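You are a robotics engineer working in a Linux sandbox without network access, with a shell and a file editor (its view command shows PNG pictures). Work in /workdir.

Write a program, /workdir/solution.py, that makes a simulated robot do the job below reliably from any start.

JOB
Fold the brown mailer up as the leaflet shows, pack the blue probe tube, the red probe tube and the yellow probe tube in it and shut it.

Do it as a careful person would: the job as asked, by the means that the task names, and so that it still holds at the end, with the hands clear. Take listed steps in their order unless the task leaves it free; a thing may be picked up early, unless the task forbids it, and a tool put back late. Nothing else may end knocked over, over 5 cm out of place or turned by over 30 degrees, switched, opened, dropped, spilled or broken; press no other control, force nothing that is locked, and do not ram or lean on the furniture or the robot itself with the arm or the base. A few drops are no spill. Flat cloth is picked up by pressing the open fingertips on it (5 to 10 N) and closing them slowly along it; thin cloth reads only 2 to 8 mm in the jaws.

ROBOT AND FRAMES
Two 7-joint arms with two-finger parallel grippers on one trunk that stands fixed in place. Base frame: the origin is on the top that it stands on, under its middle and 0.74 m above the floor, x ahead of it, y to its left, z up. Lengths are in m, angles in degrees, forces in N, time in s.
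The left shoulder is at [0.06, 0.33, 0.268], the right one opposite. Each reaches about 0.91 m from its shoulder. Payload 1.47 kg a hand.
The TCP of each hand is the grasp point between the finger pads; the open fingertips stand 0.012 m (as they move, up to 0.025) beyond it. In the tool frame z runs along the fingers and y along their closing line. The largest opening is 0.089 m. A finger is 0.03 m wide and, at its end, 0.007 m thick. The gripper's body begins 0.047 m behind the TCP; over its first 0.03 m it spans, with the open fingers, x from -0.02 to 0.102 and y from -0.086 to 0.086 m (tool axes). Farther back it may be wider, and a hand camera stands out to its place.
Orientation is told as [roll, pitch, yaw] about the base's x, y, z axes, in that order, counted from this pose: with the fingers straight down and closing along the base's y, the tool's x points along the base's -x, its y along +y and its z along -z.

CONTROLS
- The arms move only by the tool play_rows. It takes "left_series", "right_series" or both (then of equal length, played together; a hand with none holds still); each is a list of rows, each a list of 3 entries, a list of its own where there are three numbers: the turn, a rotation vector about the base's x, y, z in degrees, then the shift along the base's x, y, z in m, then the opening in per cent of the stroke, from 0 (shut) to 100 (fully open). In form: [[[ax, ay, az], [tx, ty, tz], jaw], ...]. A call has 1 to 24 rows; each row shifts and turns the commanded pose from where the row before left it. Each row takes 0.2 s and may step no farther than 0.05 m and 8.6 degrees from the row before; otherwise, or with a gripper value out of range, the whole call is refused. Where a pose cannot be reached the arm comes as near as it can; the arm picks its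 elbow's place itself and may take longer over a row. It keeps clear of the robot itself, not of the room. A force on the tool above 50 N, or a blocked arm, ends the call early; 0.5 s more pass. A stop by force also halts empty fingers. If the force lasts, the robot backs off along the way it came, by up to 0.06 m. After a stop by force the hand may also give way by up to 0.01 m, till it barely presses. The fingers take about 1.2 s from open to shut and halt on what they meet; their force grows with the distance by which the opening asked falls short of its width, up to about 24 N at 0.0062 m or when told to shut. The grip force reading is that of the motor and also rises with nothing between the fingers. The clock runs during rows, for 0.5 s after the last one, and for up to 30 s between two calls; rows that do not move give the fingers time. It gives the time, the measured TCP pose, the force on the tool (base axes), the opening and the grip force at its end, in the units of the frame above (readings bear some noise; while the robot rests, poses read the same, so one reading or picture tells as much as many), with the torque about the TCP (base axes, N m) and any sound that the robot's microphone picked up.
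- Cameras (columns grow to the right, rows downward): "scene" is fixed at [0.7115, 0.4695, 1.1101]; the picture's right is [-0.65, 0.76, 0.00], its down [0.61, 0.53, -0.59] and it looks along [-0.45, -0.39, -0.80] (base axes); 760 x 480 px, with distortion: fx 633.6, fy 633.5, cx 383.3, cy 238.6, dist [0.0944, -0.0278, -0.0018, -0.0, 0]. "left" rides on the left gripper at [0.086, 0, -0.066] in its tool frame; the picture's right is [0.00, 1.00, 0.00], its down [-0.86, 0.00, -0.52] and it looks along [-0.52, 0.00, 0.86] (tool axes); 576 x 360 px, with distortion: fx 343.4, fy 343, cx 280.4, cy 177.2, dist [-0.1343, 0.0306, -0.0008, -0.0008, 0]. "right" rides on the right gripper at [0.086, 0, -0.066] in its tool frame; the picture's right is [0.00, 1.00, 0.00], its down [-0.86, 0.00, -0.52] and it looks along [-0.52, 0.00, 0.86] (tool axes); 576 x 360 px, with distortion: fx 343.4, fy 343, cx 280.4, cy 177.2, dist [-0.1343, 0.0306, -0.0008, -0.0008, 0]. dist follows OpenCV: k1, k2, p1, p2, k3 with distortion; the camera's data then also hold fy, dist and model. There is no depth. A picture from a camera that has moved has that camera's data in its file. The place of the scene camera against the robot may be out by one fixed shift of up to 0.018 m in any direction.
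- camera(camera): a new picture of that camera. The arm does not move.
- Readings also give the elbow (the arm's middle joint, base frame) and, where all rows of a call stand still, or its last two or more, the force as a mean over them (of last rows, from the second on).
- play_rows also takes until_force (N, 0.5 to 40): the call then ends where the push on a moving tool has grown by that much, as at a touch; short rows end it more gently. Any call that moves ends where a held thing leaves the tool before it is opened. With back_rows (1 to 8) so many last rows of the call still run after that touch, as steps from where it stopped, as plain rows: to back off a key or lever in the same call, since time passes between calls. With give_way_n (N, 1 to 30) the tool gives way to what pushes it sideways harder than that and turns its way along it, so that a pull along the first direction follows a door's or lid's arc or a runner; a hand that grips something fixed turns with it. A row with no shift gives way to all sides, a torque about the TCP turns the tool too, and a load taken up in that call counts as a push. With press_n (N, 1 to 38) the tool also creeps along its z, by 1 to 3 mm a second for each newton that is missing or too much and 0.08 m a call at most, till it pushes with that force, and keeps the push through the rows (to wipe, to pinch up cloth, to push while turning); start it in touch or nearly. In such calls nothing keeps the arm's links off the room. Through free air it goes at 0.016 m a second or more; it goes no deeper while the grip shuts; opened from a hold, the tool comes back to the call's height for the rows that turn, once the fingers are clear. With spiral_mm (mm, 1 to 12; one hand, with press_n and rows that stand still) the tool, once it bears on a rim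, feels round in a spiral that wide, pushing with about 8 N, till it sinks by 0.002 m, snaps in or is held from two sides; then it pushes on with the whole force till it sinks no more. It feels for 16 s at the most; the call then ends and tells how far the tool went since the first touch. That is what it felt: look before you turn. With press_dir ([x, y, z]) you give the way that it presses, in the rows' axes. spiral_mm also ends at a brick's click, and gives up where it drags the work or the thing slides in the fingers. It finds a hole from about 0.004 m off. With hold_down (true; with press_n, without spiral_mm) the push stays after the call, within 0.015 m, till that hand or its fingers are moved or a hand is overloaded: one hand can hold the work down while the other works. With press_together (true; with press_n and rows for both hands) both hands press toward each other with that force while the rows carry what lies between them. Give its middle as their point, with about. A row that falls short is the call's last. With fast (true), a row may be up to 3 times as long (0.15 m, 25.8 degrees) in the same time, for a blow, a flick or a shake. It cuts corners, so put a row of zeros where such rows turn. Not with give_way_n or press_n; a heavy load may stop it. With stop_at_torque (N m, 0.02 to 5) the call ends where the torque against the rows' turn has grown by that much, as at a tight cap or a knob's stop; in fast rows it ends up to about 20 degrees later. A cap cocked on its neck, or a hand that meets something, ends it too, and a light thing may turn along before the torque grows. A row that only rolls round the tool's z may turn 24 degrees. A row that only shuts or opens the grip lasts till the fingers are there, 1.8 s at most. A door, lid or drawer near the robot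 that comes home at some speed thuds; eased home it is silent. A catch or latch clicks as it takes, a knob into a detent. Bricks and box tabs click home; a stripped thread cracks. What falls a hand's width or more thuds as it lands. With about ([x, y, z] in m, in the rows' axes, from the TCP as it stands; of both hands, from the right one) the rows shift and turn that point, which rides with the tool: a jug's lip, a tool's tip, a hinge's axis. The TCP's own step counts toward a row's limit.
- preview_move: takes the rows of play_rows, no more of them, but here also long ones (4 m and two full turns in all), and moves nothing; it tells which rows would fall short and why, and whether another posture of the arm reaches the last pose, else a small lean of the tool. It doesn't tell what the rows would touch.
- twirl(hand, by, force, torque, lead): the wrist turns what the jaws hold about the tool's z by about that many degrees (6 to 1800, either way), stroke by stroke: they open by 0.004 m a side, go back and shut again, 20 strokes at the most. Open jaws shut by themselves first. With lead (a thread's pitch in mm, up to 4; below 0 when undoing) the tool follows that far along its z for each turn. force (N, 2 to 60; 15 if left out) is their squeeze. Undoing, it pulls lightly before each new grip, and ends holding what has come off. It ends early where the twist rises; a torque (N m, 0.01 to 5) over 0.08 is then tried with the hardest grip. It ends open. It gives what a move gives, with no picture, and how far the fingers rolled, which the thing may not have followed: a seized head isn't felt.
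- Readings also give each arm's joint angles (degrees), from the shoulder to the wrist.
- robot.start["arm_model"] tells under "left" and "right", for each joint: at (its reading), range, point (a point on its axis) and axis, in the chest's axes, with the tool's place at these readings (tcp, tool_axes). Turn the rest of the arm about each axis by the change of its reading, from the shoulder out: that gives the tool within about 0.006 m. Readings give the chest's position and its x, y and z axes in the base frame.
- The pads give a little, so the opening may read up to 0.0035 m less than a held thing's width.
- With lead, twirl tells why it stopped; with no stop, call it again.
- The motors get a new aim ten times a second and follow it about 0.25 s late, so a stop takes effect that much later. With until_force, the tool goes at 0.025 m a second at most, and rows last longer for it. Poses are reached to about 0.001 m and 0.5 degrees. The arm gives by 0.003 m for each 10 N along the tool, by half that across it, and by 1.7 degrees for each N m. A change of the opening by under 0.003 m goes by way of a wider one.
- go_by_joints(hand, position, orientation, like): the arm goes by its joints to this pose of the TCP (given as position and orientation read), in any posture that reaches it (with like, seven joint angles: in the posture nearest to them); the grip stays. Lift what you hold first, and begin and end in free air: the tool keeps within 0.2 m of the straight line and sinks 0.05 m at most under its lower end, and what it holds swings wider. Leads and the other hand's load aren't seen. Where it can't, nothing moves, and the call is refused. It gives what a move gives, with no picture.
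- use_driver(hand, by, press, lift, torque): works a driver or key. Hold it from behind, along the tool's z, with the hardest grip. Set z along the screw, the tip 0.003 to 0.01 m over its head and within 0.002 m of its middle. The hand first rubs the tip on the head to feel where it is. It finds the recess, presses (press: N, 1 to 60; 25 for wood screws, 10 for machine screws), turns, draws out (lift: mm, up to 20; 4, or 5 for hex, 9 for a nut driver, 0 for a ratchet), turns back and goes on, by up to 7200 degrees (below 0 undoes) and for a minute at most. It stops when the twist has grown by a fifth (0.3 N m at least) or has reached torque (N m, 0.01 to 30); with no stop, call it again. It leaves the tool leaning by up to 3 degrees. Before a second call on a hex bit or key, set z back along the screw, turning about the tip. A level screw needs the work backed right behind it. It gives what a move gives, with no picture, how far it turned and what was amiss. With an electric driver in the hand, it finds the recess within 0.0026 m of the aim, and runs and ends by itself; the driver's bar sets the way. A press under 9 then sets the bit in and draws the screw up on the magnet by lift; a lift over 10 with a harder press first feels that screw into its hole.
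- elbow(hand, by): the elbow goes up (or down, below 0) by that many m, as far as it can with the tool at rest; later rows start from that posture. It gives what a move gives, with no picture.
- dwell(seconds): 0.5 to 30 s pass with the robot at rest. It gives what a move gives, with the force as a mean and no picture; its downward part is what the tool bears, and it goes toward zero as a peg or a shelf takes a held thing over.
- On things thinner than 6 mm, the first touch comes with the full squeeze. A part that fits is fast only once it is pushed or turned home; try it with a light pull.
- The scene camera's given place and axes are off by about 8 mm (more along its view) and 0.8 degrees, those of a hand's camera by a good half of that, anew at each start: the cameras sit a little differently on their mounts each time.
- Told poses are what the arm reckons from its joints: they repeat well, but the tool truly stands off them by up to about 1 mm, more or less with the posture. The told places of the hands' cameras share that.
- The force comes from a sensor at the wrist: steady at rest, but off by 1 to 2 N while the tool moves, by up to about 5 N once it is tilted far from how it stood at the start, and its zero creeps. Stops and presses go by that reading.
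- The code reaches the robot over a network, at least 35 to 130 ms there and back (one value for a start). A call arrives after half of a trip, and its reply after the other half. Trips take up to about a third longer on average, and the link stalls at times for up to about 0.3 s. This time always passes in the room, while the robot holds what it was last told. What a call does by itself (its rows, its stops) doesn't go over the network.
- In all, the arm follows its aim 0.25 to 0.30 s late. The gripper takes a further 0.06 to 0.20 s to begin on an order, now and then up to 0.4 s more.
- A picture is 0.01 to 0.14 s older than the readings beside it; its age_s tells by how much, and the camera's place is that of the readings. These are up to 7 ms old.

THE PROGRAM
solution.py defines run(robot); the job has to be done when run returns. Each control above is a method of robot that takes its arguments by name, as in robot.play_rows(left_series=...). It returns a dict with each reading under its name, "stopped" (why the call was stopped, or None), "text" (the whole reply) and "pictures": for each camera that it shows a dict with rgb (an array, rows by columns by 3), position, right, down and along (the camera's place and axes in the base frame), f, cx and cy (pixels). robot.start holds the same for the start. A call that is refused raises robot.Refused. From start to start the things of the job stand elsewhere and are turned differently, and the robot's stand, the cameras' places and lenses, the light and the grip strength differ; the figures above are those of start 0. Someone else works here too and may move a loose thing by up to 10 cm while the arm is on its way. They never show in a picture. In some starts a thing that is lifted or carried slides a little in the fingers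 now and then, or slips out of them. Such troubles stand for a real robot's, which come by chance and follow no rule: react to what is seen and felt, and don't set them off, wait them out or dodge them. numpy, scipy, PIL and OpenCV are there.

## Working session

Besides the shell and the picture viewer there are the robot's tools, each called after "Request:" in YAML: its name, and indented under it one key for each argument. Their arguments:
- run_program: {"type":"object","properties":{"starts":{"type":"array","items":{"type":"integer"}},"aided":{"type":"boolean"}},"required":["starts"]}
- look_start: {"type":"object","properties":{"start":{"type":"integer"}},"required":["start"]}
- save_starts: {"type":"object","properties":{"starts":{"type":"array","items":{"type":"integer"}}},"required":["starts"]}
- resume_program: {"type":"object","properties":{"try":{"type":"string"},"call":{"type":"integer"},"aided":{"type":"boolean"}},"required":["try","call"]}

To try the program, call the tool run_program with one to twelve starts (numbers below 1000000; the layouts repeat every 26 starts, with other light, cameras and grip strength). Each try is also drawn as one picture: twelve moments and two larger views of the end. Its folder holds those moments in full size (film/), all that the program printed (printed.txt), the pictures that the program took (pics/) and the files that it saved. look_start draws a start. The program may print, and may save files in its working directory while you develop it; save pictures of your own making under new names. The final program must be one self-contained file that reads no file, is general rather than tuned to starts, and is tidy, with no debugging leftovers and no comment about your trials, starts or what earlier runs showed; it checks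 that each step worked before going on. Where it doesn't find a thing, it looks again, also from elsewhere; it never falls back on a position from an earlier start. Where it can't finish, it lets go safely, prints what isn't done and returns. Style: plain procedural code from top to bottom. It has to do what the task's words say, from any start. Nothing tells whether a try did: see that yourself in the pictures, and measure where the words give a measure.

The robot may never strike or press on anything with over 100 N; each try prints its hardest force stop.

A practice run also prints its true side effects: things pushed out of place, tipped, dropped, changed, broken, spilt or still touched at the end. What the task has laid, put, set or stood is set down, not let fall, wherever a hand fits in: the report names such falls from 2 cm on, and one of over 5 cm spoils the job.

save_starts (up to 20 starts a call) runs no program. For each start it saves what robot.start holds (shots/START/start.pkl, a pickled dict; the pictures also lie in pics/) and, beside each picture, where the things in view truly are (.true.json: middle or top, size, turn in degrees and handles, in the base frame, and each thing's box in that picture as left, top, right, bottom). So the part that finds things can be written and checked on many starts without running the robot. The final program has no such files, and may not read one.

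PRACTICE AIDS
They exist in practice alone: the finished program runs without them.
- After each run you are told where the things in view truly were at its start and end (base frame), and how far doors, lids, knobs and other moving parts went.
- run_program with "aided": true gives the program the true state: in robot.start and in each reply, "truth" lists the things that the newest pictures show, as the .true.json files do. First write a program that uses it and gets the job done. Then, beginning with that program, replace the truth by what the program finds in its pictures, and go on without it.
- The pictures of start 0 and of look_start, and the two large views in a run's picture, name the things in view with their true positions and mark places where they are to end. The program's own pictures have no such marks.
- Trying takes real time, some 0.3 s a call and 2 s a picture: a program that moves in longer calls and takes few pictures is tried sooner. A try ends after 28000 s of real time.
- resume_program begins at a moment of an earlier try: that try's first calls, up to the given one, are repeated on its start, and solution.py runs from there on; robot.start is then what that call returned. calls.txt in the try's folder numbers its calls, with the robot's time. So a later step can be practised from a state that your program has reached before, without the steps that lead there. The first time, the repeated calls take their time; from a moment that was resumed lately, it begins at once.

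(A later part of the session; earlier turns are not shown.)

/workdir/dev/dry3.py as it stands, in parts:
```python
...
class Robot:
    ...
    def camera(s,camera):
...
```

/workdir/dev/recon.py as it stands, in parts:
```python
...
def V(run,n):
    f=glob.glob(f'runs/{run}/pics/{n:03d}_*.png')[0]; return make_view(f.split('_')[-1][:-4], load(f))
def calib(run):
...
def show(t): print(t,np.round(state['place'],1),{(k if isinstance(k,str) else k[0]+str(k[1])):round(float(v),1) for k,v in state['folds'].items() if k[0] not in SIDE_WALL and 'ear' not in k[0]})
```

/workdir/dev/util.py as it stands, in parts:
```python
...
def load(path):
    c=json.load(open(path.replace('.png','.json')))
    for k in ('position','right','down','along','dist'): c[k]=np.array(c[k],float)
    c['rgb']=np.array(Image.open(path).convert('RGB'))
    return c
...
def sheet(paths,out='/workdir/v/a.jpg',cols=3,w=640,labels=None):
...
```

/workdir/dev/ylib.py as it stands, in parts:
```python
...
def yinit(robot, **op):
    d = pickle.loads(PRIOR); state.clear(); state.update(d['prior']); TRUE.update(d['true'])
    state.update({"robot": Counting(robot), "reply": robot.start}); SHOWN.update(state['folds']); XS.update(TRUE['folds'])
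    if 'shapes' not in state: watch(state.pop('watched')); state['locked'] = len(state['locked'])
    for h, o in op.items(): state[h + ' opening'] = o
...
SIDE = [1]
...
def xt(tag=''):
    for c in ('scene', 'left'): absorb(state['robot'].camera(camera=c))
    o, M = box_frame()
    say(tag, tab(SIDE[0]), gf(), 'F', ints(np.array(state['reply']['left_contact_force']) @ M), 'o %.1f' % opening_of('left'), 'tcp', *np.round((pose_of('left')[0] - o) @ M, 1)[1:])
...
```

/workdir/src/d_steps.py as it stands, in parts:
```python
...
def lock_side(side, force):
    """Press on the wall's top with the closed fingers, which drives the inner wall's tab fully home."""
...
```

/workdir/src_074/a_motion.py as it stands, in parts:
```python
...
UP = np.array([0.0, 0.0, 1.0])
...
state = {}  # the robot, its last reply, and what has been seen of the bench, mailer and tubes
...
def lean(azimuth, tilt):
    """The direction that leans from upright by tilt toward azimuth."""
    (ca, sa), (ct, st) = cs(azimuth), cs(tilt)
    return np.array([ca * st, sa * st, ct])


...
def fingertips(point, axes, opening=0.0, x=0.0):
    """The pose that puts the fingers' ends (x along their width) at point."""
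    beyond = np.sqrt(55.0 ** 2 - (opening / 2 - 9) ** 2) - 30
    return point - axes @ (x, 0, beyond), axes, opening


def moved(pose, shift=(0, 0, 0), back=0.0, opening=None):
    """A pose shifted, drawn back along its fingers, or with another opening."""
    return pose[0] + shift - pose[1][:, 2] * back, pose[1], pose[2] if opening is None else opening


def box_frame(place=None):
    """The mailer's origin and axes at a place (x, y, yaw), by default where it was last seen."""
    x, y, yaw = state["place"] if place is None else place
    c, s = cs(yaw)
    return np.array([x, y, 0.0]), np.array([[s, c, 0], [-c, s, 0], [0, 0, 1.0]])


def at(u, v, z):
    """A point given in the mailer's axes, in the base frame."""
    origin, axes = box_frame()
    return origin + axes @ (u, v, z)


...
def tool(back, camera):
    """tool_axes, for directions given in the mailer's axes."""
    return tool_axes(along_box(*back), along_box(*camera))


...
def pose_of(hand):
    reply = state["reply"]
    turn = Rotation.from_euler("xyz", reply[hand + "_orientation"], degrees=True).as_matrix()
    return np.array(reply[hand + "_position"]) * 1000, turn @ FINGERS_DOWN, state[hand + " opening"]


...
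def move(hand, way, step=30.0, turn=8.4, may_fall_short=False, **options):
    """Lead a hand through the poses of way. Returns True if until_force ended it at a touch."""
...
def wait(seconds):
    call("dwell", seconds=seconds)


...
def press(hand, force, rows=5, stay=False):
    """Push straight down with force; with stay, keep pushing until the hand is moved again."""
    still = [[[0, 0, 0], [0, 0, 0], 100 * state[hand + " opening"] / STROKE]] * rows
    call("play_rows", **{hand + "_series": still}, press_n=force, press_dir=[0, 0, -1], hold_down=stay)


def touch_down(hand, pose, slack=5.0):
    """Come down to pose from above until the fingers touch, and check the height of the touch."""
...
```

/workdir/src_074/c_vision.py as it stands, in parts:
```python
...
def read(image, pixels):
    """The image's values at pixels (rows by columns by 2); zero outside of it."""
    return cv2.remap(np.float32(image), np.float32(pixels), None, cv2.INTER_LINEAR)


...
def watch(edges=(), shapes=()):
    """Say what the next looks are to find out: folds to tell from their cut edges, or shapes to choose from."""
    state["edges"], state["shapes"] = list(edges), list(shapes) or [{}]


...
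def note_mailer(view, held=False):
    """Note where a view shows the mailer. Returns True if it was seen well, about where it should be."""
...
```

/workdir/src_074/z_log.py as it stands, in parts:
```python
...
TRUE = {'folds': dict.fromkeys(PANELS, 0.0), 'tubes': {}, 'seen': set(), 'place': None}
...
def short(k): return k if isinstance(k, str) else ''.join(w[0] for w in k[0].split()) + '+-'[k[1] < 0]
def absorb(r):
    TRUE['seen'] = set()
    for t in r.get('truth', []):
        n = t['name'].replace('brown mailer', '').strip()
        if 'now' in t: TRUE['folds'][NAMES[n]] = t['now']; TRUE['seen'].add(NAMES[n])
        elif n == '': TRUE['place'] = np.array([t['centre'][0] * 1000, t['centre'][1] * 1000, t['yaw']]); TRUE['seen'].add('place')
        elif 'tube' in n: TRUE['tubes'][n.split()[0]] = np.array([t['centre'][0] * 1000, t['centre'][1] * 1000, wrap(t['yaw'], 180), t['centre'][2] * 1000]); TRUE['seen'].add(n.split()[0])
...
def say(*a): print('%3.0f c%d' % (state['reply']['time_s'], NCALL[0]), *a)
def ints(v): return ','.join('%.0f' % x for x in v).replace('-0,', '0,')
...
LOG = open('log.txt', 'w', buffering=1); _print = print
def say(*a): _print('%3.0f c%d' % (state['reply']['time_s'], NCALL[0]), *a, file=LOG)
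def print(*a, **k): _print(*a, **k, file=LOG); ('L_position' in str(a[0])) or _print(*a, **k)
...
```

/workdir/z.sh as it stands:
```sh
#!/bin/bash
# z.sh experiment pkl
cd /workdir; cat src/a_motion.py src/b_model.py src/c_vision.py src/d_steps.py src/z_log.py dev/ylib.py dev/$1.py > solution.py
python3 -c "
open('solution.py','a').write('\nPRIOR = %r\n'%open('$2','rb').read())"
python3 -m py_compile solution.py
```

```bash
cd /workdir; cat > dev/r172.py <<'E'
exec(open('dev/recon.py').read())
run='074_start172'; calib(run)
d=pickle.load(open('runs/075_start172/step4.pkl','rb'))['state']
state['folds']=d['folds']; state['place']=np.array([231,130,205.]); state['locked']=1; state['clicks']=1
print(note_mailer(V(run,164))); show(164)
watch([("back ear", -1), ("front ear", -1)]); print(note_mailer(V(run,179))); show(179); print(state['folds']["back ear", -1],state['folds']["front ear", -1])
pickle.dump({'prior':dict(state),'true':{}},open('dev/p172.pkl','wb'))
E
python3 dev/r172.py; cat > dev/z6.py <<'E'
def run(robot):
    yinit(robot, left=robot.start['left_opening'] * 1000, right=0); SIDE[0] = -1; xt('start'); robot.camera(camera='right')
    _print(*[l for l in robot.start['text'].split('\n') if 'stop' in l or 'joint ang' in l or 'elbow' in l or 'force' in l or 'position' in l or 'orient' in l], sep='\n', file=LOG)
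    say(TRUE['place'], {short(k): v for k, v in TRUE['folds'].items() if k in TRUE['seen']})
E
./z.sh z6 dev/p172.pkl; python3 -c "
import sys; sys.path.insert(0,'dev')
from util import *
p='runs/074_start172/pics/'
sheet([p+n+'_left.png' for n in ['179','203','211','223','234','236','247','249','258']],cols=3,w=500)"
```

```text
0.9642365887207703 [np.float64(232.1), np.float64(163.0), np.float64(85.0)] [ 3.9   4.38 -2.89  0.33 -0.21 -0.09  1.15  0.6  12.14 -0.42  0.55 -0.04] 348.0
True
164 [231.1 130.  205.2] {'floor': 0.0, 'front': 88.8, 'back': 82.5, 'lid': 0.4, 'tuck': -0.0, 'wing1': 0.0, 'wing-1': 0.0}
True
179 [230.9 133.3 206.2] {'floor': 0.0, 'front': 88.9, 'back': 82.1, 'lid': 0.4, 'tuck': -0.0, 'wing1': 0.0, 'wing-1': 0.0}
78.0 78.0
```

View /workdir/v/a.jpg

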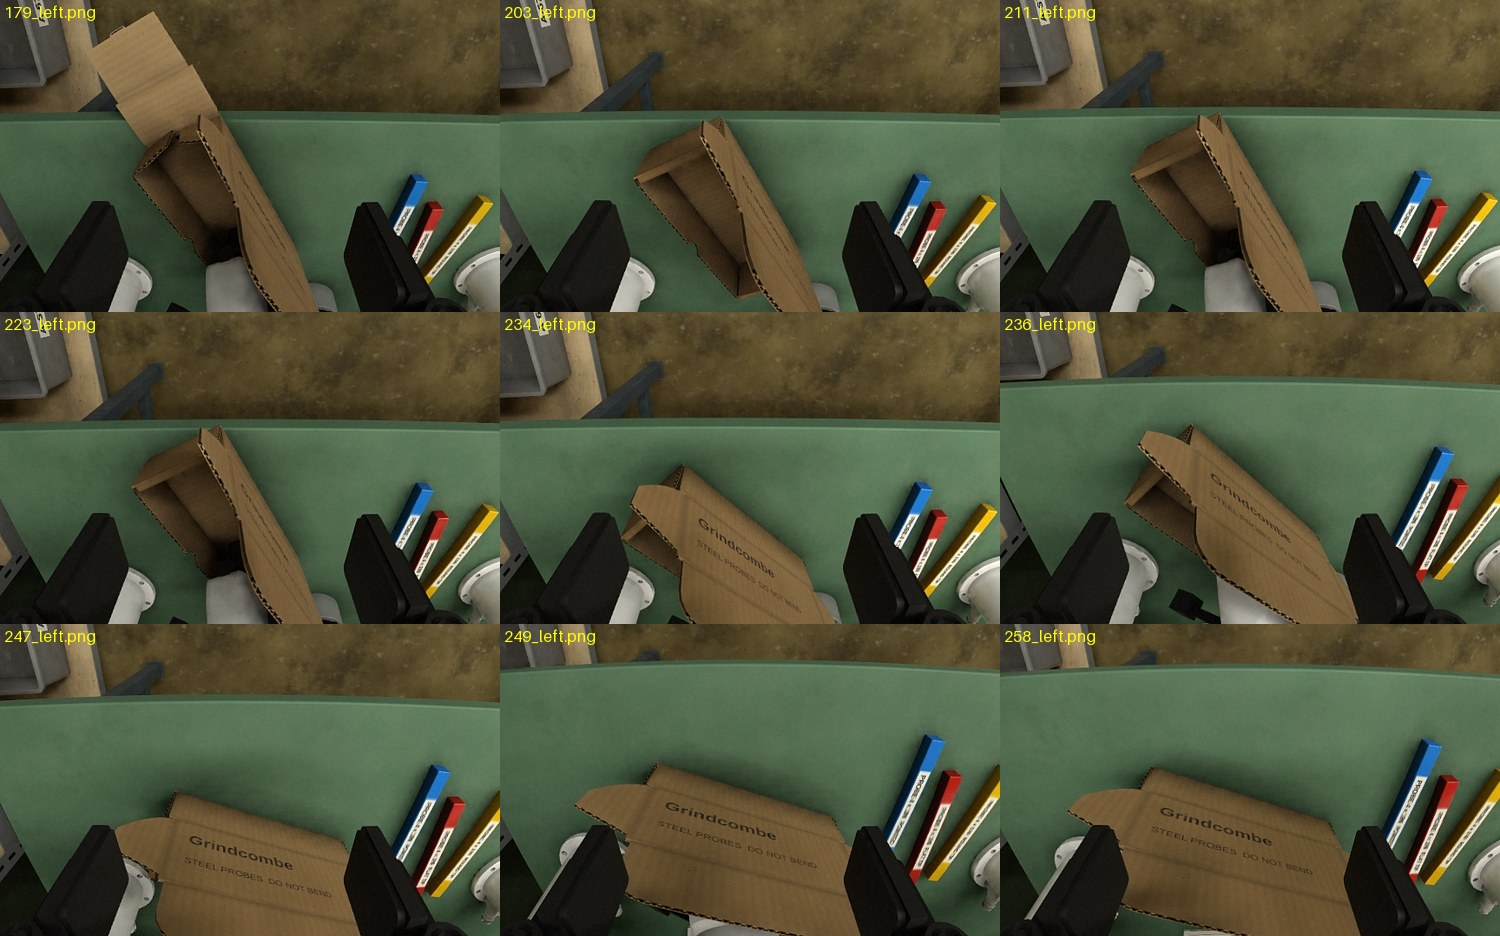

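Request:
resume_program:
  try: "074_start172"
  call: 157
  aided: true

```text
start 172: the program ran to its end; ended at 356 s after 3 calls; force stops 1, the hardest at 50 N; side effects: mailer is still touched; mailer left inner is still touched; mailer right inner is still touched; picture: runs/086_start172/film.png
truly, at the start (base frame, m): brown mailer middle [0.232, 0.162, 0.002], turned 85.0 degrees; blue probe tube middle [0.173, -0.105, 0.009], turned 174.0 degrees; brown mailer inside top [0.228, 0.162, 0.003], turned 85.0 degrees; red probe tube middle [0.125, -0.156, 0.009], turned 180.0 degrees; yellow probe tube middle [0.136, -0.213, 0.009], turned 168.0 degrees; brown mailer front wall middle [0.31, 0.155, 0.002], turned to 0.0 degrees (shut 90.0, open 0.0); brown mailer right front ear middle [0.321, 0.292, 0.002], turned to -0.0 degrees (shut 90.0, open 0.0); brown mailer left front ear middle [0.297, 0.019, 0.002], turned to -0.0 degrees (shut 90.0, open 0.0); brown mailer left inner wall middle [0.214, -0.051, 0.002], turned to 0.0 degrees (shut 90.0, open 0.0); brown mailer left outer wall middle [0.219, 0.014, 0.002], turned to -0.0 degrees (shut 90.0, open 0.0); brown mailer left wall top middle [0.217, -0.019, 0.002], turned to -0.0 degrees (shut 90.0, open 0.0); brown mailer back wall middle [0.154, 0.169, 0.002], turned to -0.0 degrees (shut 90.0, open 0.0); brown mailer left back ear middle [0.144, 0.032, 0.002], turned to 0.0 degrees (shut 90.0, open 0.0)
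truly, at the end (base frame, m): brown mailer middle [0.233, 0.134, 0.002], turned -154.0 degrees; blue probe tube middle [0.173, -0.105, 0.009], turned 174.0 degrees; brown mailer inside top [0.234, 0.13, 0.003], turned -154.0 degrees; red probe tube middle [0.125, -0.156, 0.009], turned 180.0 degrees; yellow probe tube middle [0.136, -0.213, 0.009], turned 168.0 degrees; brown mailer left outer wall middle [0.34, 0.186, 0.031], turned to 89.7 degrees (shut 90.0, open 0.0); brown mailer left front ear middle [0.324, 0.211, 0.03], turned to 89.4 degrees (shut 90.0, open 0.0); brown mailer left inner wall middle [0.334, 0.183, 0.033], turned to 101.2 degrees (shut 90.0, open 0.0); brown mailer left wall top middle [0.337, 0.185, 0.061], turned to 79.0 degrees (shut 90.0, open 0.0); brown mailer right inner wall middle [0.132, 0.084, 0.033], turned to 96.2 degrees (shut 90.0, open 0.0); brown mailer right front ear middle [0.116, 0.109, 0.03], turned to 89.4 degrees (shut 90.0, open 0.0); brown mailer right outer wall middle [0.125, 0.081, 0.031], turned to 89.5 degrees (shut 90.0, open 0.0); brown mailer front wall middle [0.21, 0.179, 0.031], turned to 87.5 degrees (shut 90.0, open 0.0); brown mailer back wall middle [0.256, 0.086, 0.031], turned to 82.3 degrees (shut 90.0, open 0.0); brown mailer left lid wing middle [0.376, 0.134, 0.107], turned to 0.1 degrees (shut 90.0, open 0.0); brown mailer lid middle [0.26, 0.078, 0.107], turned to 0.9 degrees (shut 90.0, open 0.0)
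truly, parts that move: brown mailer front wall turns from 90 (shut) to 0 (open) degrees: 0 at the start, 0 to 139.9 on the way, 87.5 at the end; brown mailer right front ear turns from 90 (shut) to 0 (open) degrees: -0 at the start, -10.6 to 164.8 on the way, 89.4 at the end; brown mailer left front ear turns from 90 (shut) to 0 (open) degrees: -0 at the start, -10.6 to 138.2 on the way, 89.4 at the end; brown mailer left inner wall turns from 90 (shut) to 0 (open) degrees: 0 at the start, 0 to 110.9 on the way, 101.2 at the end; brown mailer left outer wall turns from 90 (shut) to 0 (open) degrees: -0 at the start, -0 to 90.4 on the way, 89.7 at the end; brown mailer left wall top turns from 90 (shut) to 0 (open) degrees: -0 at the start, -0 to 79.1 on the way, 79 at the end; brown mailer back wall turns from 90 (shut) to 0 (open) degrees: -0 at the start, -0 to 142.3 on the way, 82.3 at the end; brown mailer left back ear turns from 90 (shut) to 0 (open) degrees: 0 at the start, -13.1 to 149.7 on the way, 89.4 at the end
```

```bash
cd /workdir; cat runs/086_start172/log.txt
```

```text
356 c2 start tab 112.34 0.87 [89.7 79.0 101.2] g0.4 F 0,1,1 o 88.1 tcp -157.3 24.1
left_position: [0.3667, 0.2137, 0.0241]
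left_orientation: [-0.3, -2.0, -63.9]
left_contact_force: [-1.2, -0.8, 0.8]
left_gripper_force: 0.4
left_joint angles: [8.3, -0.2, 12.3, 159.2, 4.8, 19.8, 132.2]
left_elbow: [0.1081, 0.3119, 0.561]
right_position: [0.1798, 0.1173, 0.0274]
right_orientation: [8.5, 0.4, -65.0]
right_contact_force: [0.9, -0.4, 2.7]
right_gripper_force: 22.6
right_joint angles: [66.1, 17.5, 9.4, 134.6, -22.7, 24.0, -19.7]
right_elbow: [0.108, -0.201, 0.5321]
chest position: [0.0, 0.0001, 0.268]
stops so far: 1, the hardest at 50 N
stopped in row 4 (right hand): the force on the tool passed its limit at 50 N (the readings are from after the stop); the commanded pose is now the measured one
356 c2 [ 233.  134. -154.] {'front': 87.5, 'back': 82.3, 'lid': 0.9, 'tuck': 0.9, 'iw+': 96.2, 'fe-': 89.4, 'ow-': 89.7, 'wt-': 79.0, 'iw-': 101.2, 'w-': 0.1}
```

```bash
cd /workdir; sed -i "s/'force' in l or/'force' in l or 'pressing' in l or/" dev/z6.py; ./z.sh z6 dev/p172.pkl
```

```text
(no output)
```

Request:
resume_program:
  try: "074_start172"
  call: 182
  aided: true

```text
start 172: the program ran to its end; ended at 411 s after 3 calls; force stops 2, the hardest at 50 N; side effects: mailer is still touched; picture: runs/087_start172/film.png
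truly, at the start (base frame, m): brown mailer middle [0.232, 0.162, 0.002], turned 85.0 degrees; blue probe tube middle [0.173, -0.105, 0.009], turned 174.0 degrees; brown mailer inside top [0.228, 0.162, 0.003], turned 85.0 degrees; red probe tube middle [0.125, -0.156, 0.009], turned 180.0 degrees; yellow probe tube middle [0.136, -0.213, 0.009], turned 168.0 degrees; brown mailer front wall middle [0.31, 0.155, 0.002], turned to 0.0 degrees (shut 90.0, open 0.0); brown mailer right front ear middle [0.321, 0.292, 0.002], turned to -0.0 degrees (shut 90.0, open 0.0); brown mailer left front ear middle [0.297, 0.019, 0.002], turned to -0.0 degrees (shut 90.0, open 0.0); brown mailer left inner wall middle [0.214, -0.051, 0.002], turned to 0.0 degrees (shut 90.0, open 0.0); brown mailer left outer wall middle [0.219, 0.014, 0.002], turned to -0.0 degrees (shut 90.0, open 0.0); brown mailer left wall top middle [0.217, -0.019, 0.002], turned to -0.0 degrees (shut 90.0, open 0.0); brown mailer back wall middle [0.154, 0.169, 0.002], turned to -0.0 degrees (shut 90.0, open 0.0); brown mailer left back ear middle [0.144, 0.032, 0.002], turned to 0.0 degrees (shut 90.0, open 0.0)
truly, at the end (base frame, m): brown mailer middle [0.226, 0.135, 0.002], turned -153.0 degrees; blue probe tube middle [0.173, -0.105, 0.009], turned 174.0 degrees; brown mailer inside top [0.227, 0.132, 0.003], turned -153.0 degrees; red probe tube middle [0.125, -0.156, 0.009], turned 180.0 degrees; yellow probe tube middle [0.136, -0.213, 0.009], turned 168.0 degrees; brown mailer right front ear middle [0.109, 0.109, 0.03], turned to 89.4 degrees (shut 90.0, open 0.0); brown mailer front wall middle [0.203, 0.18, 0.031], turned to 87.4 degrees (shut 90.0, open 0.0); brown mailer right outer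 wall middle [0.119, 0.082, 0.031], turned to 89.5 degrees (shut 90.0, open 0.0); brown mailer back wall middle [0.249, 0.088, 0.031], turned to 82.4 degrees (shut 90.0, open 0.0); brown mailer lid middle [0.254, 0.079, 0.107], turned to 0.6 degrees (shut 90.0, open 0.0); brown mailer right lid wing middle [0.137, 0.023, 0.107], turned to 4.4 degrees (shut 90.0, open 0.0); brown mailer left lid wing middle [0.369, 0.137, 0.107], turned to 0.1 degrees (shut 90.0, open 0.0); brown mailer tuck flap middle [0.257, 0.072, 0.18], turned to 0.9 degrees (shut 90.0, open 0.0); brown mailer left wall top middle [0.33, 0.187, 0.061], turned to 87.5 degrees (shut 90.0, open 0.0); brown mailer left outer wall middle [0.333, 0.189, 0.031], turned to 89.5 degrees (shut 90.0, open 0.0); brown mailer left back ear middle [0.344, 0.159, 0.032], turned to 89.5 degrees (shut 90.0, open 0.0)
truly, parts that move: brown mailer front wall turns from 90 (shut) to 0 (open) degrees: 0 at the start, 0 to 87.5 on the way, 87.4 at the end; brown mailer right front ear turns from 90 (shut) to 0 (open) degrees: -0 at the start, -0 to 89.4 on the way, 89.4 at the end; brown mailer left front ear turns from 90 (shut) to 0 (open) degrees: -0 at the start, -0 to 89.4 on the way, 89.4 at the end; brown mailer left inner wall turns from 90 (shut) to 0 (open) degrees: 0 at the start, 0 to 105.8 on the way, 91.8 at the end; brown mailer left outer wall turns from 90 (shut) to 0 (open) degrees: -0 at the start, -0 to 89.7 on the way, 89.5 at the end; brown mailer left wall top turns from 90 (shut) to 0 (open) degrees: -0 at the start, -0 to 88 on the way, 87.5 at the end; brown mailer back wall turns from 90 (shut) to 0 (open) degrees: -0 at the start, -0 to 82.4 on the way, 82.4 at the end; brown mailer left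 back ear turns from 90 (shut) to 0 (open) degrees: 0 at the start, 0 to 89.5 on the way, 89.5 at the end
```

Request:
resume_program:
  try: "074_start172"
  call: 187
  aided: true

```text
start 172: the program ran to its end; ended at 426 s after 3 calls; force stops 0; side effects: mailer is still touched; mailer flap is still touched; mailer left dust is still touched; picture: runs/088_start172/film.png
truly, at the start (base frame, m): brown mailer middle [0.232, 0.162, 0.002], turned 85.0 degrees; blue probe tube middle [0.173, -0.105, 0.009], turned 174.0 degrees; brown mailer inside top [0.228, 0.162, 0.003], turned 85.0 degrees; red probe tube middle [0.125, -0.156, 0.009], turned 180.0 degrees; yellow probe tube middle [0.136, -0.213, 0.009], turned 168.0 degrees; brown mailer front wall middle [0.31, 0.155, 0.002], turned to 0.0 degrees (shut 90.0, open 0.0); brown mailer right front ear middle [0.321, 0.292, 0.002], turned to -0.0 degrees (shut 90.0, open 0.0); brown mailer left front ear middle [0.297, 0.019, 0.002], turned to -0.0 degrees (shut 90.0, open 0.0); brown mailer left inner wall middle [0.214, -0.051, 0.002], turned to 0.0 degrees (shut 90.0, open 0.0); brown mailer left outer wall middle [0.219, 0.014, 0.002], turned to -0.0 degrees (shut 90.0, open 0.0); brown mailer left wall top middle [0.217, -0.019, 0.002], turned to -0.0 degrees (shut 90.0, open 0.0); brown mailer back wall middle [0.154, 0.169, 0.002], turned to -0.0 degrees (shut 90.0, open 0.0); brown mailer left back ear middle [0.144, 0.032, 0.002], turned to 0.0 degrees (shut 90.0, open 0.0)
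truly, at the end (base frame, m): brown mailer middle [0.182, 0.144, 0.002], turned -137.0 degrees; blue probe tube middle [0.173, -0.105, 0.009], turned 174.0 degrees; brown mailer inside top [0.185, 0.141, 0.003], turned -137.0 degrees; red probe tube middle [0.125, -0.156, 0.009], turned 180.0 degrees; yellow probe tube middle [0.136, -0.213, 0.009], turned 168.0 degrees; brown mailer back wall middle [0.218, 0.106, 0.031], turned to 82.5 degrees (shut 90.0, open 0.0); brown mailer left lid wing middle [0.319, 0.187, 0.107], turned to 1.8 degrees (shut 90.0, open 0.0); brown mailer front wall middle [0.147, 0.181, 0.031], turned to 87.4 degrees (shut 90.0, open 0.0); brown mailer right inner wall middle [0.1, 0.067, 0.033], turned to 96.3 degrees (shut 90.0, open 0.0); brown mailer lid middle [0.226, 0.097, 0.107], turned to -1.3 degrees (shut 90.0, open 0.0); brown mailer tuck flap middle [0.234, 0.089, 0.179], turned to -0.8 degrees (shut 90.0, open 0.0); brown mailer left wall top middle [0.266, 0.224, 0.061], turned to 87.4 degrees (shut 90.0, open 0.0); brown mailer left back ear middle [0.288, 0.201, 0.032], turned to 89.5 degrees (shut 90.0, open 0.0); brown mailer left inner wall middle [0.263, 0.221, 0.032], turned to 91.9 degrees (shut 90.0, open 0.0); brown mailer left outer wall middle [0.269, 0.226, 0.031], turned to 89.5 degrees (shut 90.0, open 0.0); leaflet middle [-0.178, -0.009, 0.133], turned 96.0 degrees
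truly, parts that move: brown mailer front wall turns from 90 (shut) to 0 (open) degrees: 0 at the start, 0 to 87.4 on the way, 87.4 at the end; brown mailer right front ear turns from 90 (shut) to 0 (open) degrees: -0 at the start, -0 to 89.4 on the way, 89.4 at the end; brown mailer left front ear turns from 90 (shut) to 0 (open) degrees: -0 at the start, -0 to -0 on the way, -0 at the end; brown mailer left inner wall turns from 90 (shut) to 0 (open) degrees: 0 at the start, 0 to 91.9 on the way, 91.9 at the end; brown mailer left outer wall turns from 90 (shut) to 0 (open) degrees: -0 at the start, -0 to 89.5 on the way, 89.5 at the end; brown mailer left wall top turns from 90 (shut) to 0 (open) degrees: -0 at the start, -0 to 87.5 on the way, 87.4 at the end; brown mailer back wall turns from 90 (shut) to 0 (open) degrees: -0 at the start, -0 to 82.5 on the way, 82.5 at the end; brown mailer left back ear turns from 90 (shut) to 0 (open) degrees: 0 at the start, 0 to 89.5 on the way, 89.5 at the end
```

```bash
cd /workdir; cat runs/087_start172/log.txt runs/088_start172/log.txt | grep -v "elbow\|chest\|gripper"
```

```text
410 c2 start tab 111.25 -0.12 [89.5 87.5 91.8] g0.1 F 0,0,0 o 88.9 tcp -147.0 239.6
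left_position: [0.4011, 0.1203, 0.2396]
left_orientation: [0.0, 0.1, 179.8]
left_contact_force: [0.0, -0.2, 0.1]
left_joint angles: [19.0, -13.9, 11.6, 129.3, 3.0, 64.3, 28.8]
right_position: [0.1718, 0.1214, 0.0275]
right_orientation: [8.7, 0.1, -63.9]
right_contact_force: [0.0, -0.4, 1.4]
right_joint angles: [55.8, 18.9, 20.5, 133.4, -30.6, 26.2, -13.9]
stops so far: 2, the hardest at 50 N
410 c2 [ 226.  135. -153.] {'front': 87.4, 'back': 82.4, 'lid': 0.6, 'tuck': 0.9, 'fe+': 89.4, 'ow+': 89.5, 'w+': 4.4, 'be-': 89.5, 'ow-': 89.5, 'wt-': 87.5, 'w-': 0.1}
425 c2 start tab 111.25 -0.11 [89.5 87.4 91.9] g20.6 F 0,-2,2 o 0.0 tcp -82.2 136.3
left_position: [0.3174, 0.1438, 0.1363]
left_orientation: [-45.0, 0.1, -28.3]
left_contact_force: [1.5, 0.9, 2.5]
left_joint angles: [9.9, -9.7, -0.7, 150.0, 46.5, 66.6, 131.2]
right_position: [0.1716, 0.1214, 0.0276]
right_orientation: [8.7, 0.1, -63.9]
right_contact_force: [-0.6, -0.8, 2.0]
right_joint angles: [55.8, 18.9, 20.5, 133.3, -30.6, 26.3, -13.9]
stops so far: 2, the hardest at 50 N
425 c2 [ 182.  144. -137.] {'front': 87.4, 'back': 82.5, 'lid': -1.3, 'tuck': -0.8, 'fe+': 89.4, 'ow+': 89.5, 'be-': 89.5, 'ow-': 89.5, 'wt-': 87.4, 'iw-': 91.9, 'w-': 1.8}
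```

```bash
cd /workdir; python3 -c "
import sys; sys.path.insert(0,'dev')
from util import *
fs=[sorted(glob.glob(f'runs/086_start172/pics/*_{c}.png'))[-1] for c in ('scene','left','right')]+[sorted(glob.glob(f'runs/087_start172/pics/*_{c}.png'))[-1] for c in ('scene','left','right')]
sheet(fs,cols=3,w=620)"; grep -l "force stop" runs/*/printed.txt 2>/dev/null | head; grep -h "passed its limit\|blocked" runs/05[5-9]*/printed.txt runs/06*/printed.txt runs/07[0-4]*/printed.txt | cut -c1-140 | sort | uniq -c
```

```text
      1 While folding the first side: the left hand stopped in row 17 (left hand): the force on the tool passed its limit at 64 N (the readings are 
      1 While folding the first side: the left hand stopped in row 2 (right hand): the force on the tool passed its limit at 50 N (the readings are 
      1 While folding the first wing: the left hand stopped in row 15 (left hand): the arm was blocked (forearm on something outside); the commanded
      1 While folding the front wall: the left hand stopped in row 3 (left hand): the force on the tool passed its limit at 52 N (the readings are f
      1 While folding the front wall: the right hand stopped in row 4 (right hand): the force on the tool passed its limit at 50 N (the readings are
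      1 While folding the front wall: the right hand stopped in row 5 (right hand): the force on the tool passed its limit at 50 N (the readings are
      1 While folding the second side: the left hand stopped in row 4 (right hand): the force on the tool passed its limit at 50 N (the readings are
      1 While shutting the lid: the left hand stopped in row 3 (left hand): the force on the tool passed its limit at 52 N (the readings are from af
```

View /workdir/v/a.jpg

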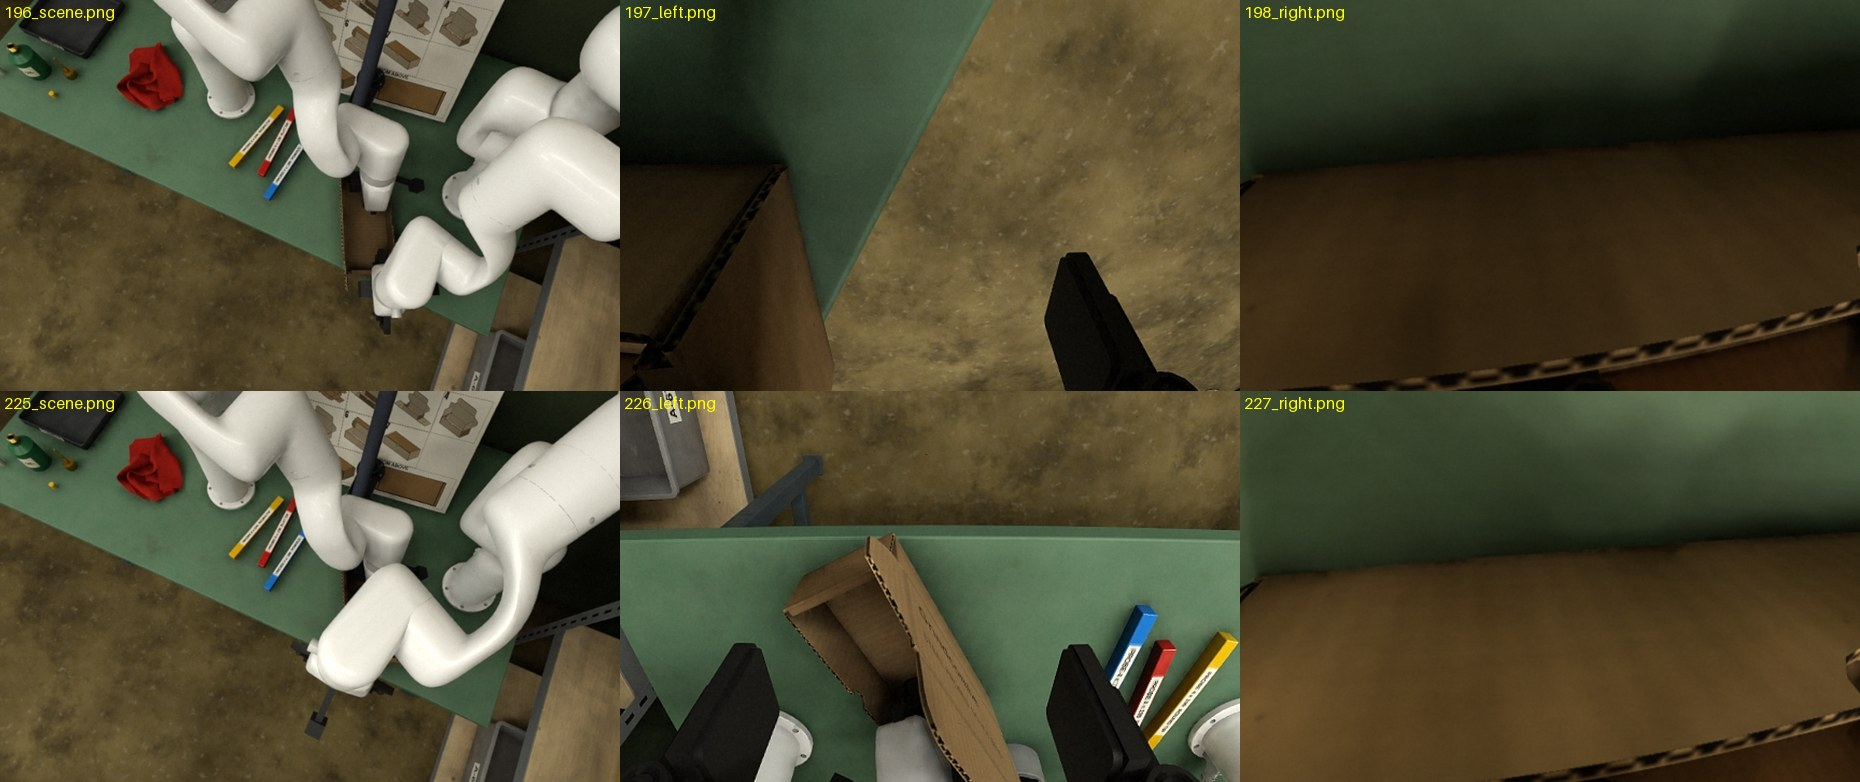

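```bash
cd /workdir; cat >> dev/r172.py <<'E'
watch(); state['folds'].update({('front ear',-1):90,('back ear',-1):90,('outer wall',-1):89.5,('wall top',-1):84,('inner wall',-1):95.5})
for n in (203,211): print(note_mailer(V(run,n))); show(n)
pickle.dump({'prior':dict(state),'true':{}},open('dev/p172b.pkl','wb'))
E
python3 dev/r172.py | tail -2; cat > dev/z7.py <<'E'
def tr():
    global call
    inner = call
    def call(control, **a):
        r = inner(control, **a); o, M = box_frame()
        say(control[:5], 'L', ints(np.array(r['left_contact_force']) @ M), ints((pose_of('left')[0] - o) @ M), 'R', ints(np.array(r['right_contact_force']) @ M), *np.round((pose_of('right')[0] - o) @ M, 1),
            'T', *np.round(np.array(r['right_ft_torque']) @ M, 2), r.get('right_still pressing with'), (r['stopped'] or '')[:50])
        return r
def run(robot):
    yinit(robot, left=88.8, right=0); SIDE[0] = -1; tr(); wait(0.5); _print(list(robot.start), file=LOG)
    lock_side(-1, 31)
    for k in range(3): wait(1)
E
./z.sh z7 dev/p172b.pkl
```

```text
True
211 [226.1 135.4 206.4] {'floor': 0.0, 'front': 86.4, 'back': 82.0, 'lid': 0.8, 'tuck': 0.3, 'wing1': 0.0, 'wing-1': 0.0}
```

Request:
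resume_program:
  try: "074_start172"
  call: 172
  aided: true

```text
start 172: the program ran to its end; ended at 407 s after 11 calls; force stops 2, the hardest at 50 N; side effects: mailer is still touched; picture: runs/089_start172/film.png
truly, at the start (base frame, m): brown mailer middle [0.232, 0.162, 0.002], turned 85.0 degrees; blue probe tube middle [0.173, -0.105, 0.009], turned 174.0 degrees; brown mailer inside top [0.228, 0.162, 0.003], turned 85.0 degrees; red probe tube middle [0.125, -0.156, 0.009], turned 180.0 degrees; yellow probe tube middle [0.136, -0.213, 0.009], turned 168.0 degrees; brown mailer front wall middle [0.31, 0.155, 0.002], turned to 0.0 degrees (shut 90.0, open 0.0); brown mailer right front ear middle [0.321, 0.292, 0.002], turned to -0.0 degrees (shut 90.0, open 0.0); brown mailer left front ear middle [0.297, 0.019, 0.002], turned to -0.0 degrees (shut 90.0, open 0.0); brown mailer left inner wall middle [0.214, -0.051, 0.002], turned to 0.0 degrees (shut 90.0, open 0.0); brown mailer left outer wall middle [0.219, 0.014, 0.002], turned to -0.0 degrees (shut 90.0, open 0.0); brown mailer left wall top middle [0.217, -0.019, 0.002], turned to -0.0 degrees (shut 90.0, open 0.0); brown mailer back wall middle [0.154, 0.169, 0.002], turned to -0.0 degrees (shut 90.0, open 0.0); brown mailer left back ear middle [0.144, 0.032, 0.002], turned to 0.0 degrees (shut 90.0, open 0.0)
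truly, at the end (base frame, m): brown mailer middle [0.226, 0.135, 0.002], turned -153.0 degrees; blue probe tube middle [0.173, -0.105, 0.009], turned 174.0 degrees; brown mailer inside top [0.227, 0.131, 0.003], turned -153.0 degrees; red probe tube middle [0.125, -0.156, 0.009], turned 180.0 degrees; yellow probe tube middle [0.136, -0.213, 0.009], turned 168.0 degrees; brown mailer right front ear middle [0.109, 0.109, 0.03], turned to 89.4 degrees (shut 90.0, open 0.0); brown mailer front wall middle [0.203, 0.18, 0.031], turned to 87.5 degrees (shut 90.0, open 0.0); brown mailer right outer wall middle [0.119, 0.081, 0.031], turned to 89.5 degrees (shut 90.0, open 0.0); brown mailer back wall middle [0.249, 0.087, 0.031], turned to 82.4 degrees (shut 90.0, open 0.0); brown mailer left lid wing middle [0.369, 0.137, 0.107], turned to 0.1 degrees (shut 90.0, open 0.0); brown mailer left wall top middle [0.33, 0.187, 0.061], turned to 87.6 degrees (shut 90.0, open 0.0); brown mailer lid middle [0.253, 0.079, 0.107], turned to 0.6 degrees (shut 90.0, open 0.0); brown mailer right lid wing middle [0.137, 0.023, 0.107], turned to 4.4 degrees (shut 90.0, open 0.0); brown mailer left outer wall middle [0.333, 0.188, 0.031], turned to 89.5 degrees (shut 90.0, open 0.0); brown mailer left inner wall middle [0.326, 0.185, 0.032], turned to 91.7 degrees (shut 90.0, open 0.0); brown mailer left back ear middle [0.344, 0.158, 0.032], turned to 89.5 degrees (shut 90.0, open 0.0)
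truly, parts that move: brown mailer front wall turns from 90 (shut) to 0 (open) degrees: 0 at the start, 0 to 87.5 on the way, 87.5 at the end; brown mailer right front ear turns from 90 (shut) to 0 (open) degrees: -0 at the start, -0 to 89.4 on the way, 89.4 at the end; brown mailer left front ear turns from 90 (shut) to 0 (open) degrees: -0 at the start, -0 to 89.4 on the way, 89.4 at the end; brown mailer left inner wall turns from 90 (shut) to 0 (open) degrees: 0 at the start, 0 to 105.8 on the way, 91.7 at the end; brown mailer left outer wall turns from 90 (shut) to 0 (open) degrees: -0 at the start, -0 to 89.7 on the way, 89.5 at the end; brown mailer left wall top turns from 90 (shut) to 0 (open) degrees: -0 at the start, -0 to 88.1 on the way, 87.6 at the end; brown mailer back wall turns from 90 (shut) to 0 (open) degrees: -0 at the start, -0 to 82.4 on the way, 82.4 at the end; brown mailer left back ear turns from 90 (shut) to 0 (open) degrees: 0 at the start, 0 to 89.5 on the way, 89.5 at the end
```

```bash
cd /workdir; cat runs/089_start172/log.txt
```

```text
390 c1 dwell L 0,0,0 -93,-149,240 R -1,1,3 11.6 55.2 27.1 T -0.02 -0.04 0.02 None 
['stopped', 'text', 'time_s', 'left_position', 'left_orientation', 'left_contact_force', 'left_ft_torque', 'left_opening', 'left_gripper_force', 'left_joint angles', 'left_elbow', 'right_position', 'right_orientation', 'right_contact_force', 'right_ft_torque', 'right_opening', 'right_gripper_force', 'right_joint angles', 'right_elbow', 'chest position', 'chest axes', 'stops so far', 'taken', 'truth', 'pictures', 'arm_model']
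394 c2 play_ L 0,0,0 12,-182,158 R -1,1,3 11.6 55.1 27.2 T 0.02 -0.04 0.01 None 
394 c3 elbow L 0,0,0 12,-182,158 R -1,1,3 11.7 55.1 27.2 T -0.01 -0.05 0.02 None 
395 c4 play_ L 0,0,0 12,-183,158 R -1,1,3 11.7 55.1 27.2 T 0.03 -0.06 0.02 None 
397 c5 play_ L 0,0,-0 13,-113,96 R -1,1,3 11.7 55.1 27.2 T -0.01 -0.07 0.03 None 
399 c6 heard: click  move
399 c6 play_ L -1,0,0 12,-113,90 R 0,0,1 11.7 55.0 27.3 T 0.01 -0.04 0.01 None stopped in row 4 (left hand): the force on the too
401 c7 play_ L 7,10,31 11,-114,88 R 0,-2,3 11.9 54.3 28.1 T 0.07 -0.01 -0.03 None 
402 c8 play_ L 0,0,0 14,-182,146 R -1,1,2 11.7 55.1 27.5 T -0.03 -0.05 0.01 None 
404 c9 dwell L -1,0,0 14,-182,146 R 0,1,1 11.6 54.9 27.5 T -0.02 -0.04 0.01 None 
406 c10 dwell L -1,0,0 14,-182,146 R 0,1,1 11.7 54.9 27.5 T -0.04 -0.04 0.01 None 
407 c11 dwell L 0,0,0 14,-182,146 R 0,1,1 11.7 54.9 27.5 T -0.05 -0.03 0.01 None 
```

```bash
cd /workdir; sed -i '/^def run/,$d' dev/z7.py; cp dev/z7.py dev/zr.py; cat >> dev/z7.py <<'E'
def run(robot):
    yinit(robot, left=88.8, right=0); SIDE[0] = -1; tr(); wait(0.5)
    for k, (v, tilt) in enumerate([(52, 8), (52, 8), (52, 8), (45, 8), (45, 8), (45, 8)]):
        say('--', v, tilt)
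        pose = fingertips(at(12, v, 3), tool(lean(90, tilt), (1, 0, 0)))
        move('right', [moved(pose, UP * 25)]); touch_down('right', pose); press('right', 20, stay=True); wait(2)
    for c in ('right', 'left', 'scene'): absorb(robot.camera(camera=c))
    say(TRUE['place'], state['place'])
E
./z.sh z7 dev/p172b.pkl
```

```text
(no output)
```

Request:
resume_program:
  try: "074_start172"
  call: 172
  aided: true

```text
start 172: the program ran to its end; ended at 433 s after 28 calls; force stops 0; side effects: mailer is still touched; picture: runs/090_start172/film.png
truly, at the start (base frame, m): brown mailer middle [0.232, 0.162, 0.002], turned 85.0 degrees; blue probe tube middle [0.173, -0.105, 0.009], turned 174.0 degrees; brown mailer inside top [0.228, 0.162, 0.003], turned 85.0 degrees; red probe tube middle [0.125, -0.156, 0.009], turned 180.0 degrees; yellow probe tube middle [0.136, -0.213, 0.009], turned 168.0 degrees; brown mailer front wall middle [0.31, 0.155, 0.002], turned to 0.0 degrees (shut 90.0, open 0.0); brown mailer right front ear middle [0.321, 0.292, 0.002], turned to -0.0 degrees (shut 90.0, open 0.0); brown mailer left front ear middle [0.297, 0.019, 0.002], turned to -0.0 degrees (shut 90.0, open 0.0); brown mailer left inner wall middle [0.214, -0.051, 0.002], turned to 0.0 degrees (shut 90.0, open 0.0); brown mailer left outer wall middle [0.219, 0.014, 0.002], turned to -0.0 degrees (shut 90.0, open 0.0); brown mailer left wall top middle [0.217, -0.019, 0.002], turned to -0.0 degrees (shut 90.0, open 0.0); brown mailer back wall middle [0.154, 0.169, 0.002], turned to -0.0 degrees (shut 90.0, open 0.0); brown mailer left back ear middle [0.144, 0.032, 0.002], turned to 0.0 degrees (shut 90.0, open 0.0)
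truly, at the end (base frame, m): brown mailer middle [0.226, 0.148, 0.002], turned -153.0 degrees; blue probe tube middle [0.173, -0.105, 0.009], turned 174.0 degrees; red probe tube middle [0.125, -0.156, 0.009], turned 180.0 degrees; yellow probe tube middle [0.136, -0.213, 0.009], turned 168.0 degrees; brown mailer right inner wall middle [0.126, 0.097, 0.033], turned to 96.1 degrees (shut 90.0, open 0.0); brown mailer right outer wall middle [0.12, 0.093, 0.031], turned to 89.5 degrees (shut 90.0, open 0.0); brown mailer front wall middle [0.204, 0.193, 0.031], turned to 87.4 degrees (shut 90.0, open 0.0); brown mailer back wall middle [0.251, 0.1, 0.031], turned to 82.2 degrees (shut 90.0, open 0.0); brown mailer lid middle [0.255, 0.092, 0.107], turned to 0.6 degrees (shut 90.0, open 0.0); brown mailer right lid wing middle [0.139, 0.034, 0.107], turned to 4.4 degrees (shut 90.0, open 0.0); brown mailer left lid wing middle [0.37, 0.15, 0.107], turned to 0.1 degrees (shut 90.0, open 0.0); brown mailer tuck flap middle [0.259, 0.084, 0.18], turned to 0.8 degrees (shut 90.0, open 0.0); brown mailer left inner wall middle [0.327, 0.199, 0.034], turned to 105.7 degrees (shut 90.0, open 0.0); brown mailer left outer wall middle [0.333, 0.202, 0.031], turned to 89.7 degrees (shut 90.0, open 0.0); brown mailer left back ear middle [0.344, 0.172, 0.032], turned to 89.4 degrees (shut 90.0, open 0.0); brown mailer left wall top middle [0.33, 0.2, 0.062], turned to 73.3 degrees (shut 90.0, open 0.0)
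truly, parts that move: brown mailer front wall turns from 90 (shut) to 0 (open) degrees: 0 at the start, 0 to 87.5 on the way, 87.4 at the end; brown mailer right front ear turns from 90 (shut) to 0 (open) degrees: -0 at the start, -0 to 89.4 on the way, 89.4 at the end; brown mailer left front ear turns from 90 (shut) to 0 (open) degrees: -0 at the start, -0 to -0 on the way, -0 at the end; brown mailer left inner wall turns from 90 (shut) to 0 (open) degrees: 0 at the start, 0 to 105.8 on the way, 105.7 at the end; brown mailer left outer wall turns from 90 (shut) to 0 (open) degrees: -0 at the start, -0 to 89.7 on the way, 89.7 at the end; brown mailer left wall top turns from 90 (shut) to 0 (open) degrees: -0 at the start, -0 to 73.3 on the way, 73.3 at the end; brown mailer back wall turns from 90 (shut) to 0 (open) degrees: -0 at the start, -0 to 82.2 on the way, 82.2 at the end; brown mailer left back ear turns from 90 (shut) to 0 (open) degrees: 0 at the start, 0 to 89.4 on the way, 89.4 at the end
```

```bash
cd /workdir; sed 's/L [^R]*R/R/' runs/090_start172/log.txt
```

```text
390 c1 dwell R -1,1,3 11.6 55.1 27.3 T -0.02 -0.04 0.02 None 
390 c1 -- 52 8
391 c2 play_ R 0,0,1 11.4 55.0 50.7 T -0.02 -0.07 0.01 None 
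393 c3 play_ R 0,1,2 13.8 55.6 27.4 T -0.03 -0.08 0.02 None stopped in row 7 (right hand): the force on the to
394 c4 play_ R -5,5,20 13.9 54.8 26.5 T 0.06 0.09 -0.02 20 
397 c5 dwell R -5,5,20 13.9 54.7 26.5 T 0.08 0.08 -0.01 20 
397 c5 -- 52 8
398 c6 play_ R -1,0,1 10.3 55.9 44.0 T -0.02 -0.07 0.02 None 
400 c7 play_ R -1,0,2 11.9 55.4 27.4 T -0.02 -0.06 0.03 None stopped in row 6 (right hand): the force on the to
401 c8 play_ R -5,4,20 13.8 54.2 26.6 T 0.11 0.09 0.01 20 
404 c9 dwell R -5,4,20 13.9 54.1 26.6 T 0.08 0.07 0.0 20 
404 c9 -- 52 8
406 c10 play_ R 0,0,0 11.0 57.6 42.9 T -0.02 -0.07 0.01 None 
407 c11 play_ R -1,1,2 11.9 55.5 27.2 T -0.02 -0.07 0.01 None stopped in row 5 (right hand): the force on the to
409 c12 play_ R -6,4,20 12.9 54.9 26.7 T 0.04 0.09 0.02 20 
412 c13 dwell R -6,4,20 13.1 54.8 26.7 T 0.04 0.08 0.03 20 
412 c13 -- 45 8
413 c14 play_ R 0,0,0 11.1 49.5 42.2 T -0.06 -0.05 0.01 None 
414 c15 play_ R -1,1,2 10.8 48.4 27.4 T -0.01 -0.05 0.01 None stopped in row 5 (right hand): the force on the to
416 c16 play_ R -5,4,19 13.2 47.4 26.6 T 0.03 0.13 -0.02 20 
419 c17 dwell R -5,4,19 13.4 47.3 26.6 T 0.05 0.11 -0.02 20 
419 c17 -- 45 8
420 c18 play_ R 0,0,0 9.5 49.1 42.1 T -0.05 -0.06 0.02 None 
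421 c19 play_ R -1,0,2 11.7 48.2 27.3 T -0.01 -0.02 0.02 None stopped in row 5 (right hand): the force on the to
423 c20 play_ R -6,4,20 13.4 47.7 26.6 T 0.04 0.12 0.0 20 
426 c21 dwell R -5,4,20 13.4 47.6 26.6 T 0.02 0.16 -0.02 20 
426 c21 -- 45 8
426 c22 play_ R 0,1,0 10.2 49.0 43.4 T -0.07 -0.02 0.02 None 
428 c23 play_ R 0,0,2 11.3 49.4 27.3 T -0.02 -0.04 0.01 None stopped in row 5 (right hand): the force on the to
430 c24 play_ R -6,5,20 12.5 48.8 26.7 T 0.04 0.09 0.0 20 
432 c25 dwell R -6,5,20 12.6 48.6 26.7 T 0.05 0.08 0.01 20 
432 c25 [ 226.  148. -153.] [226.14098999 135.43805797 206.40052603]
```

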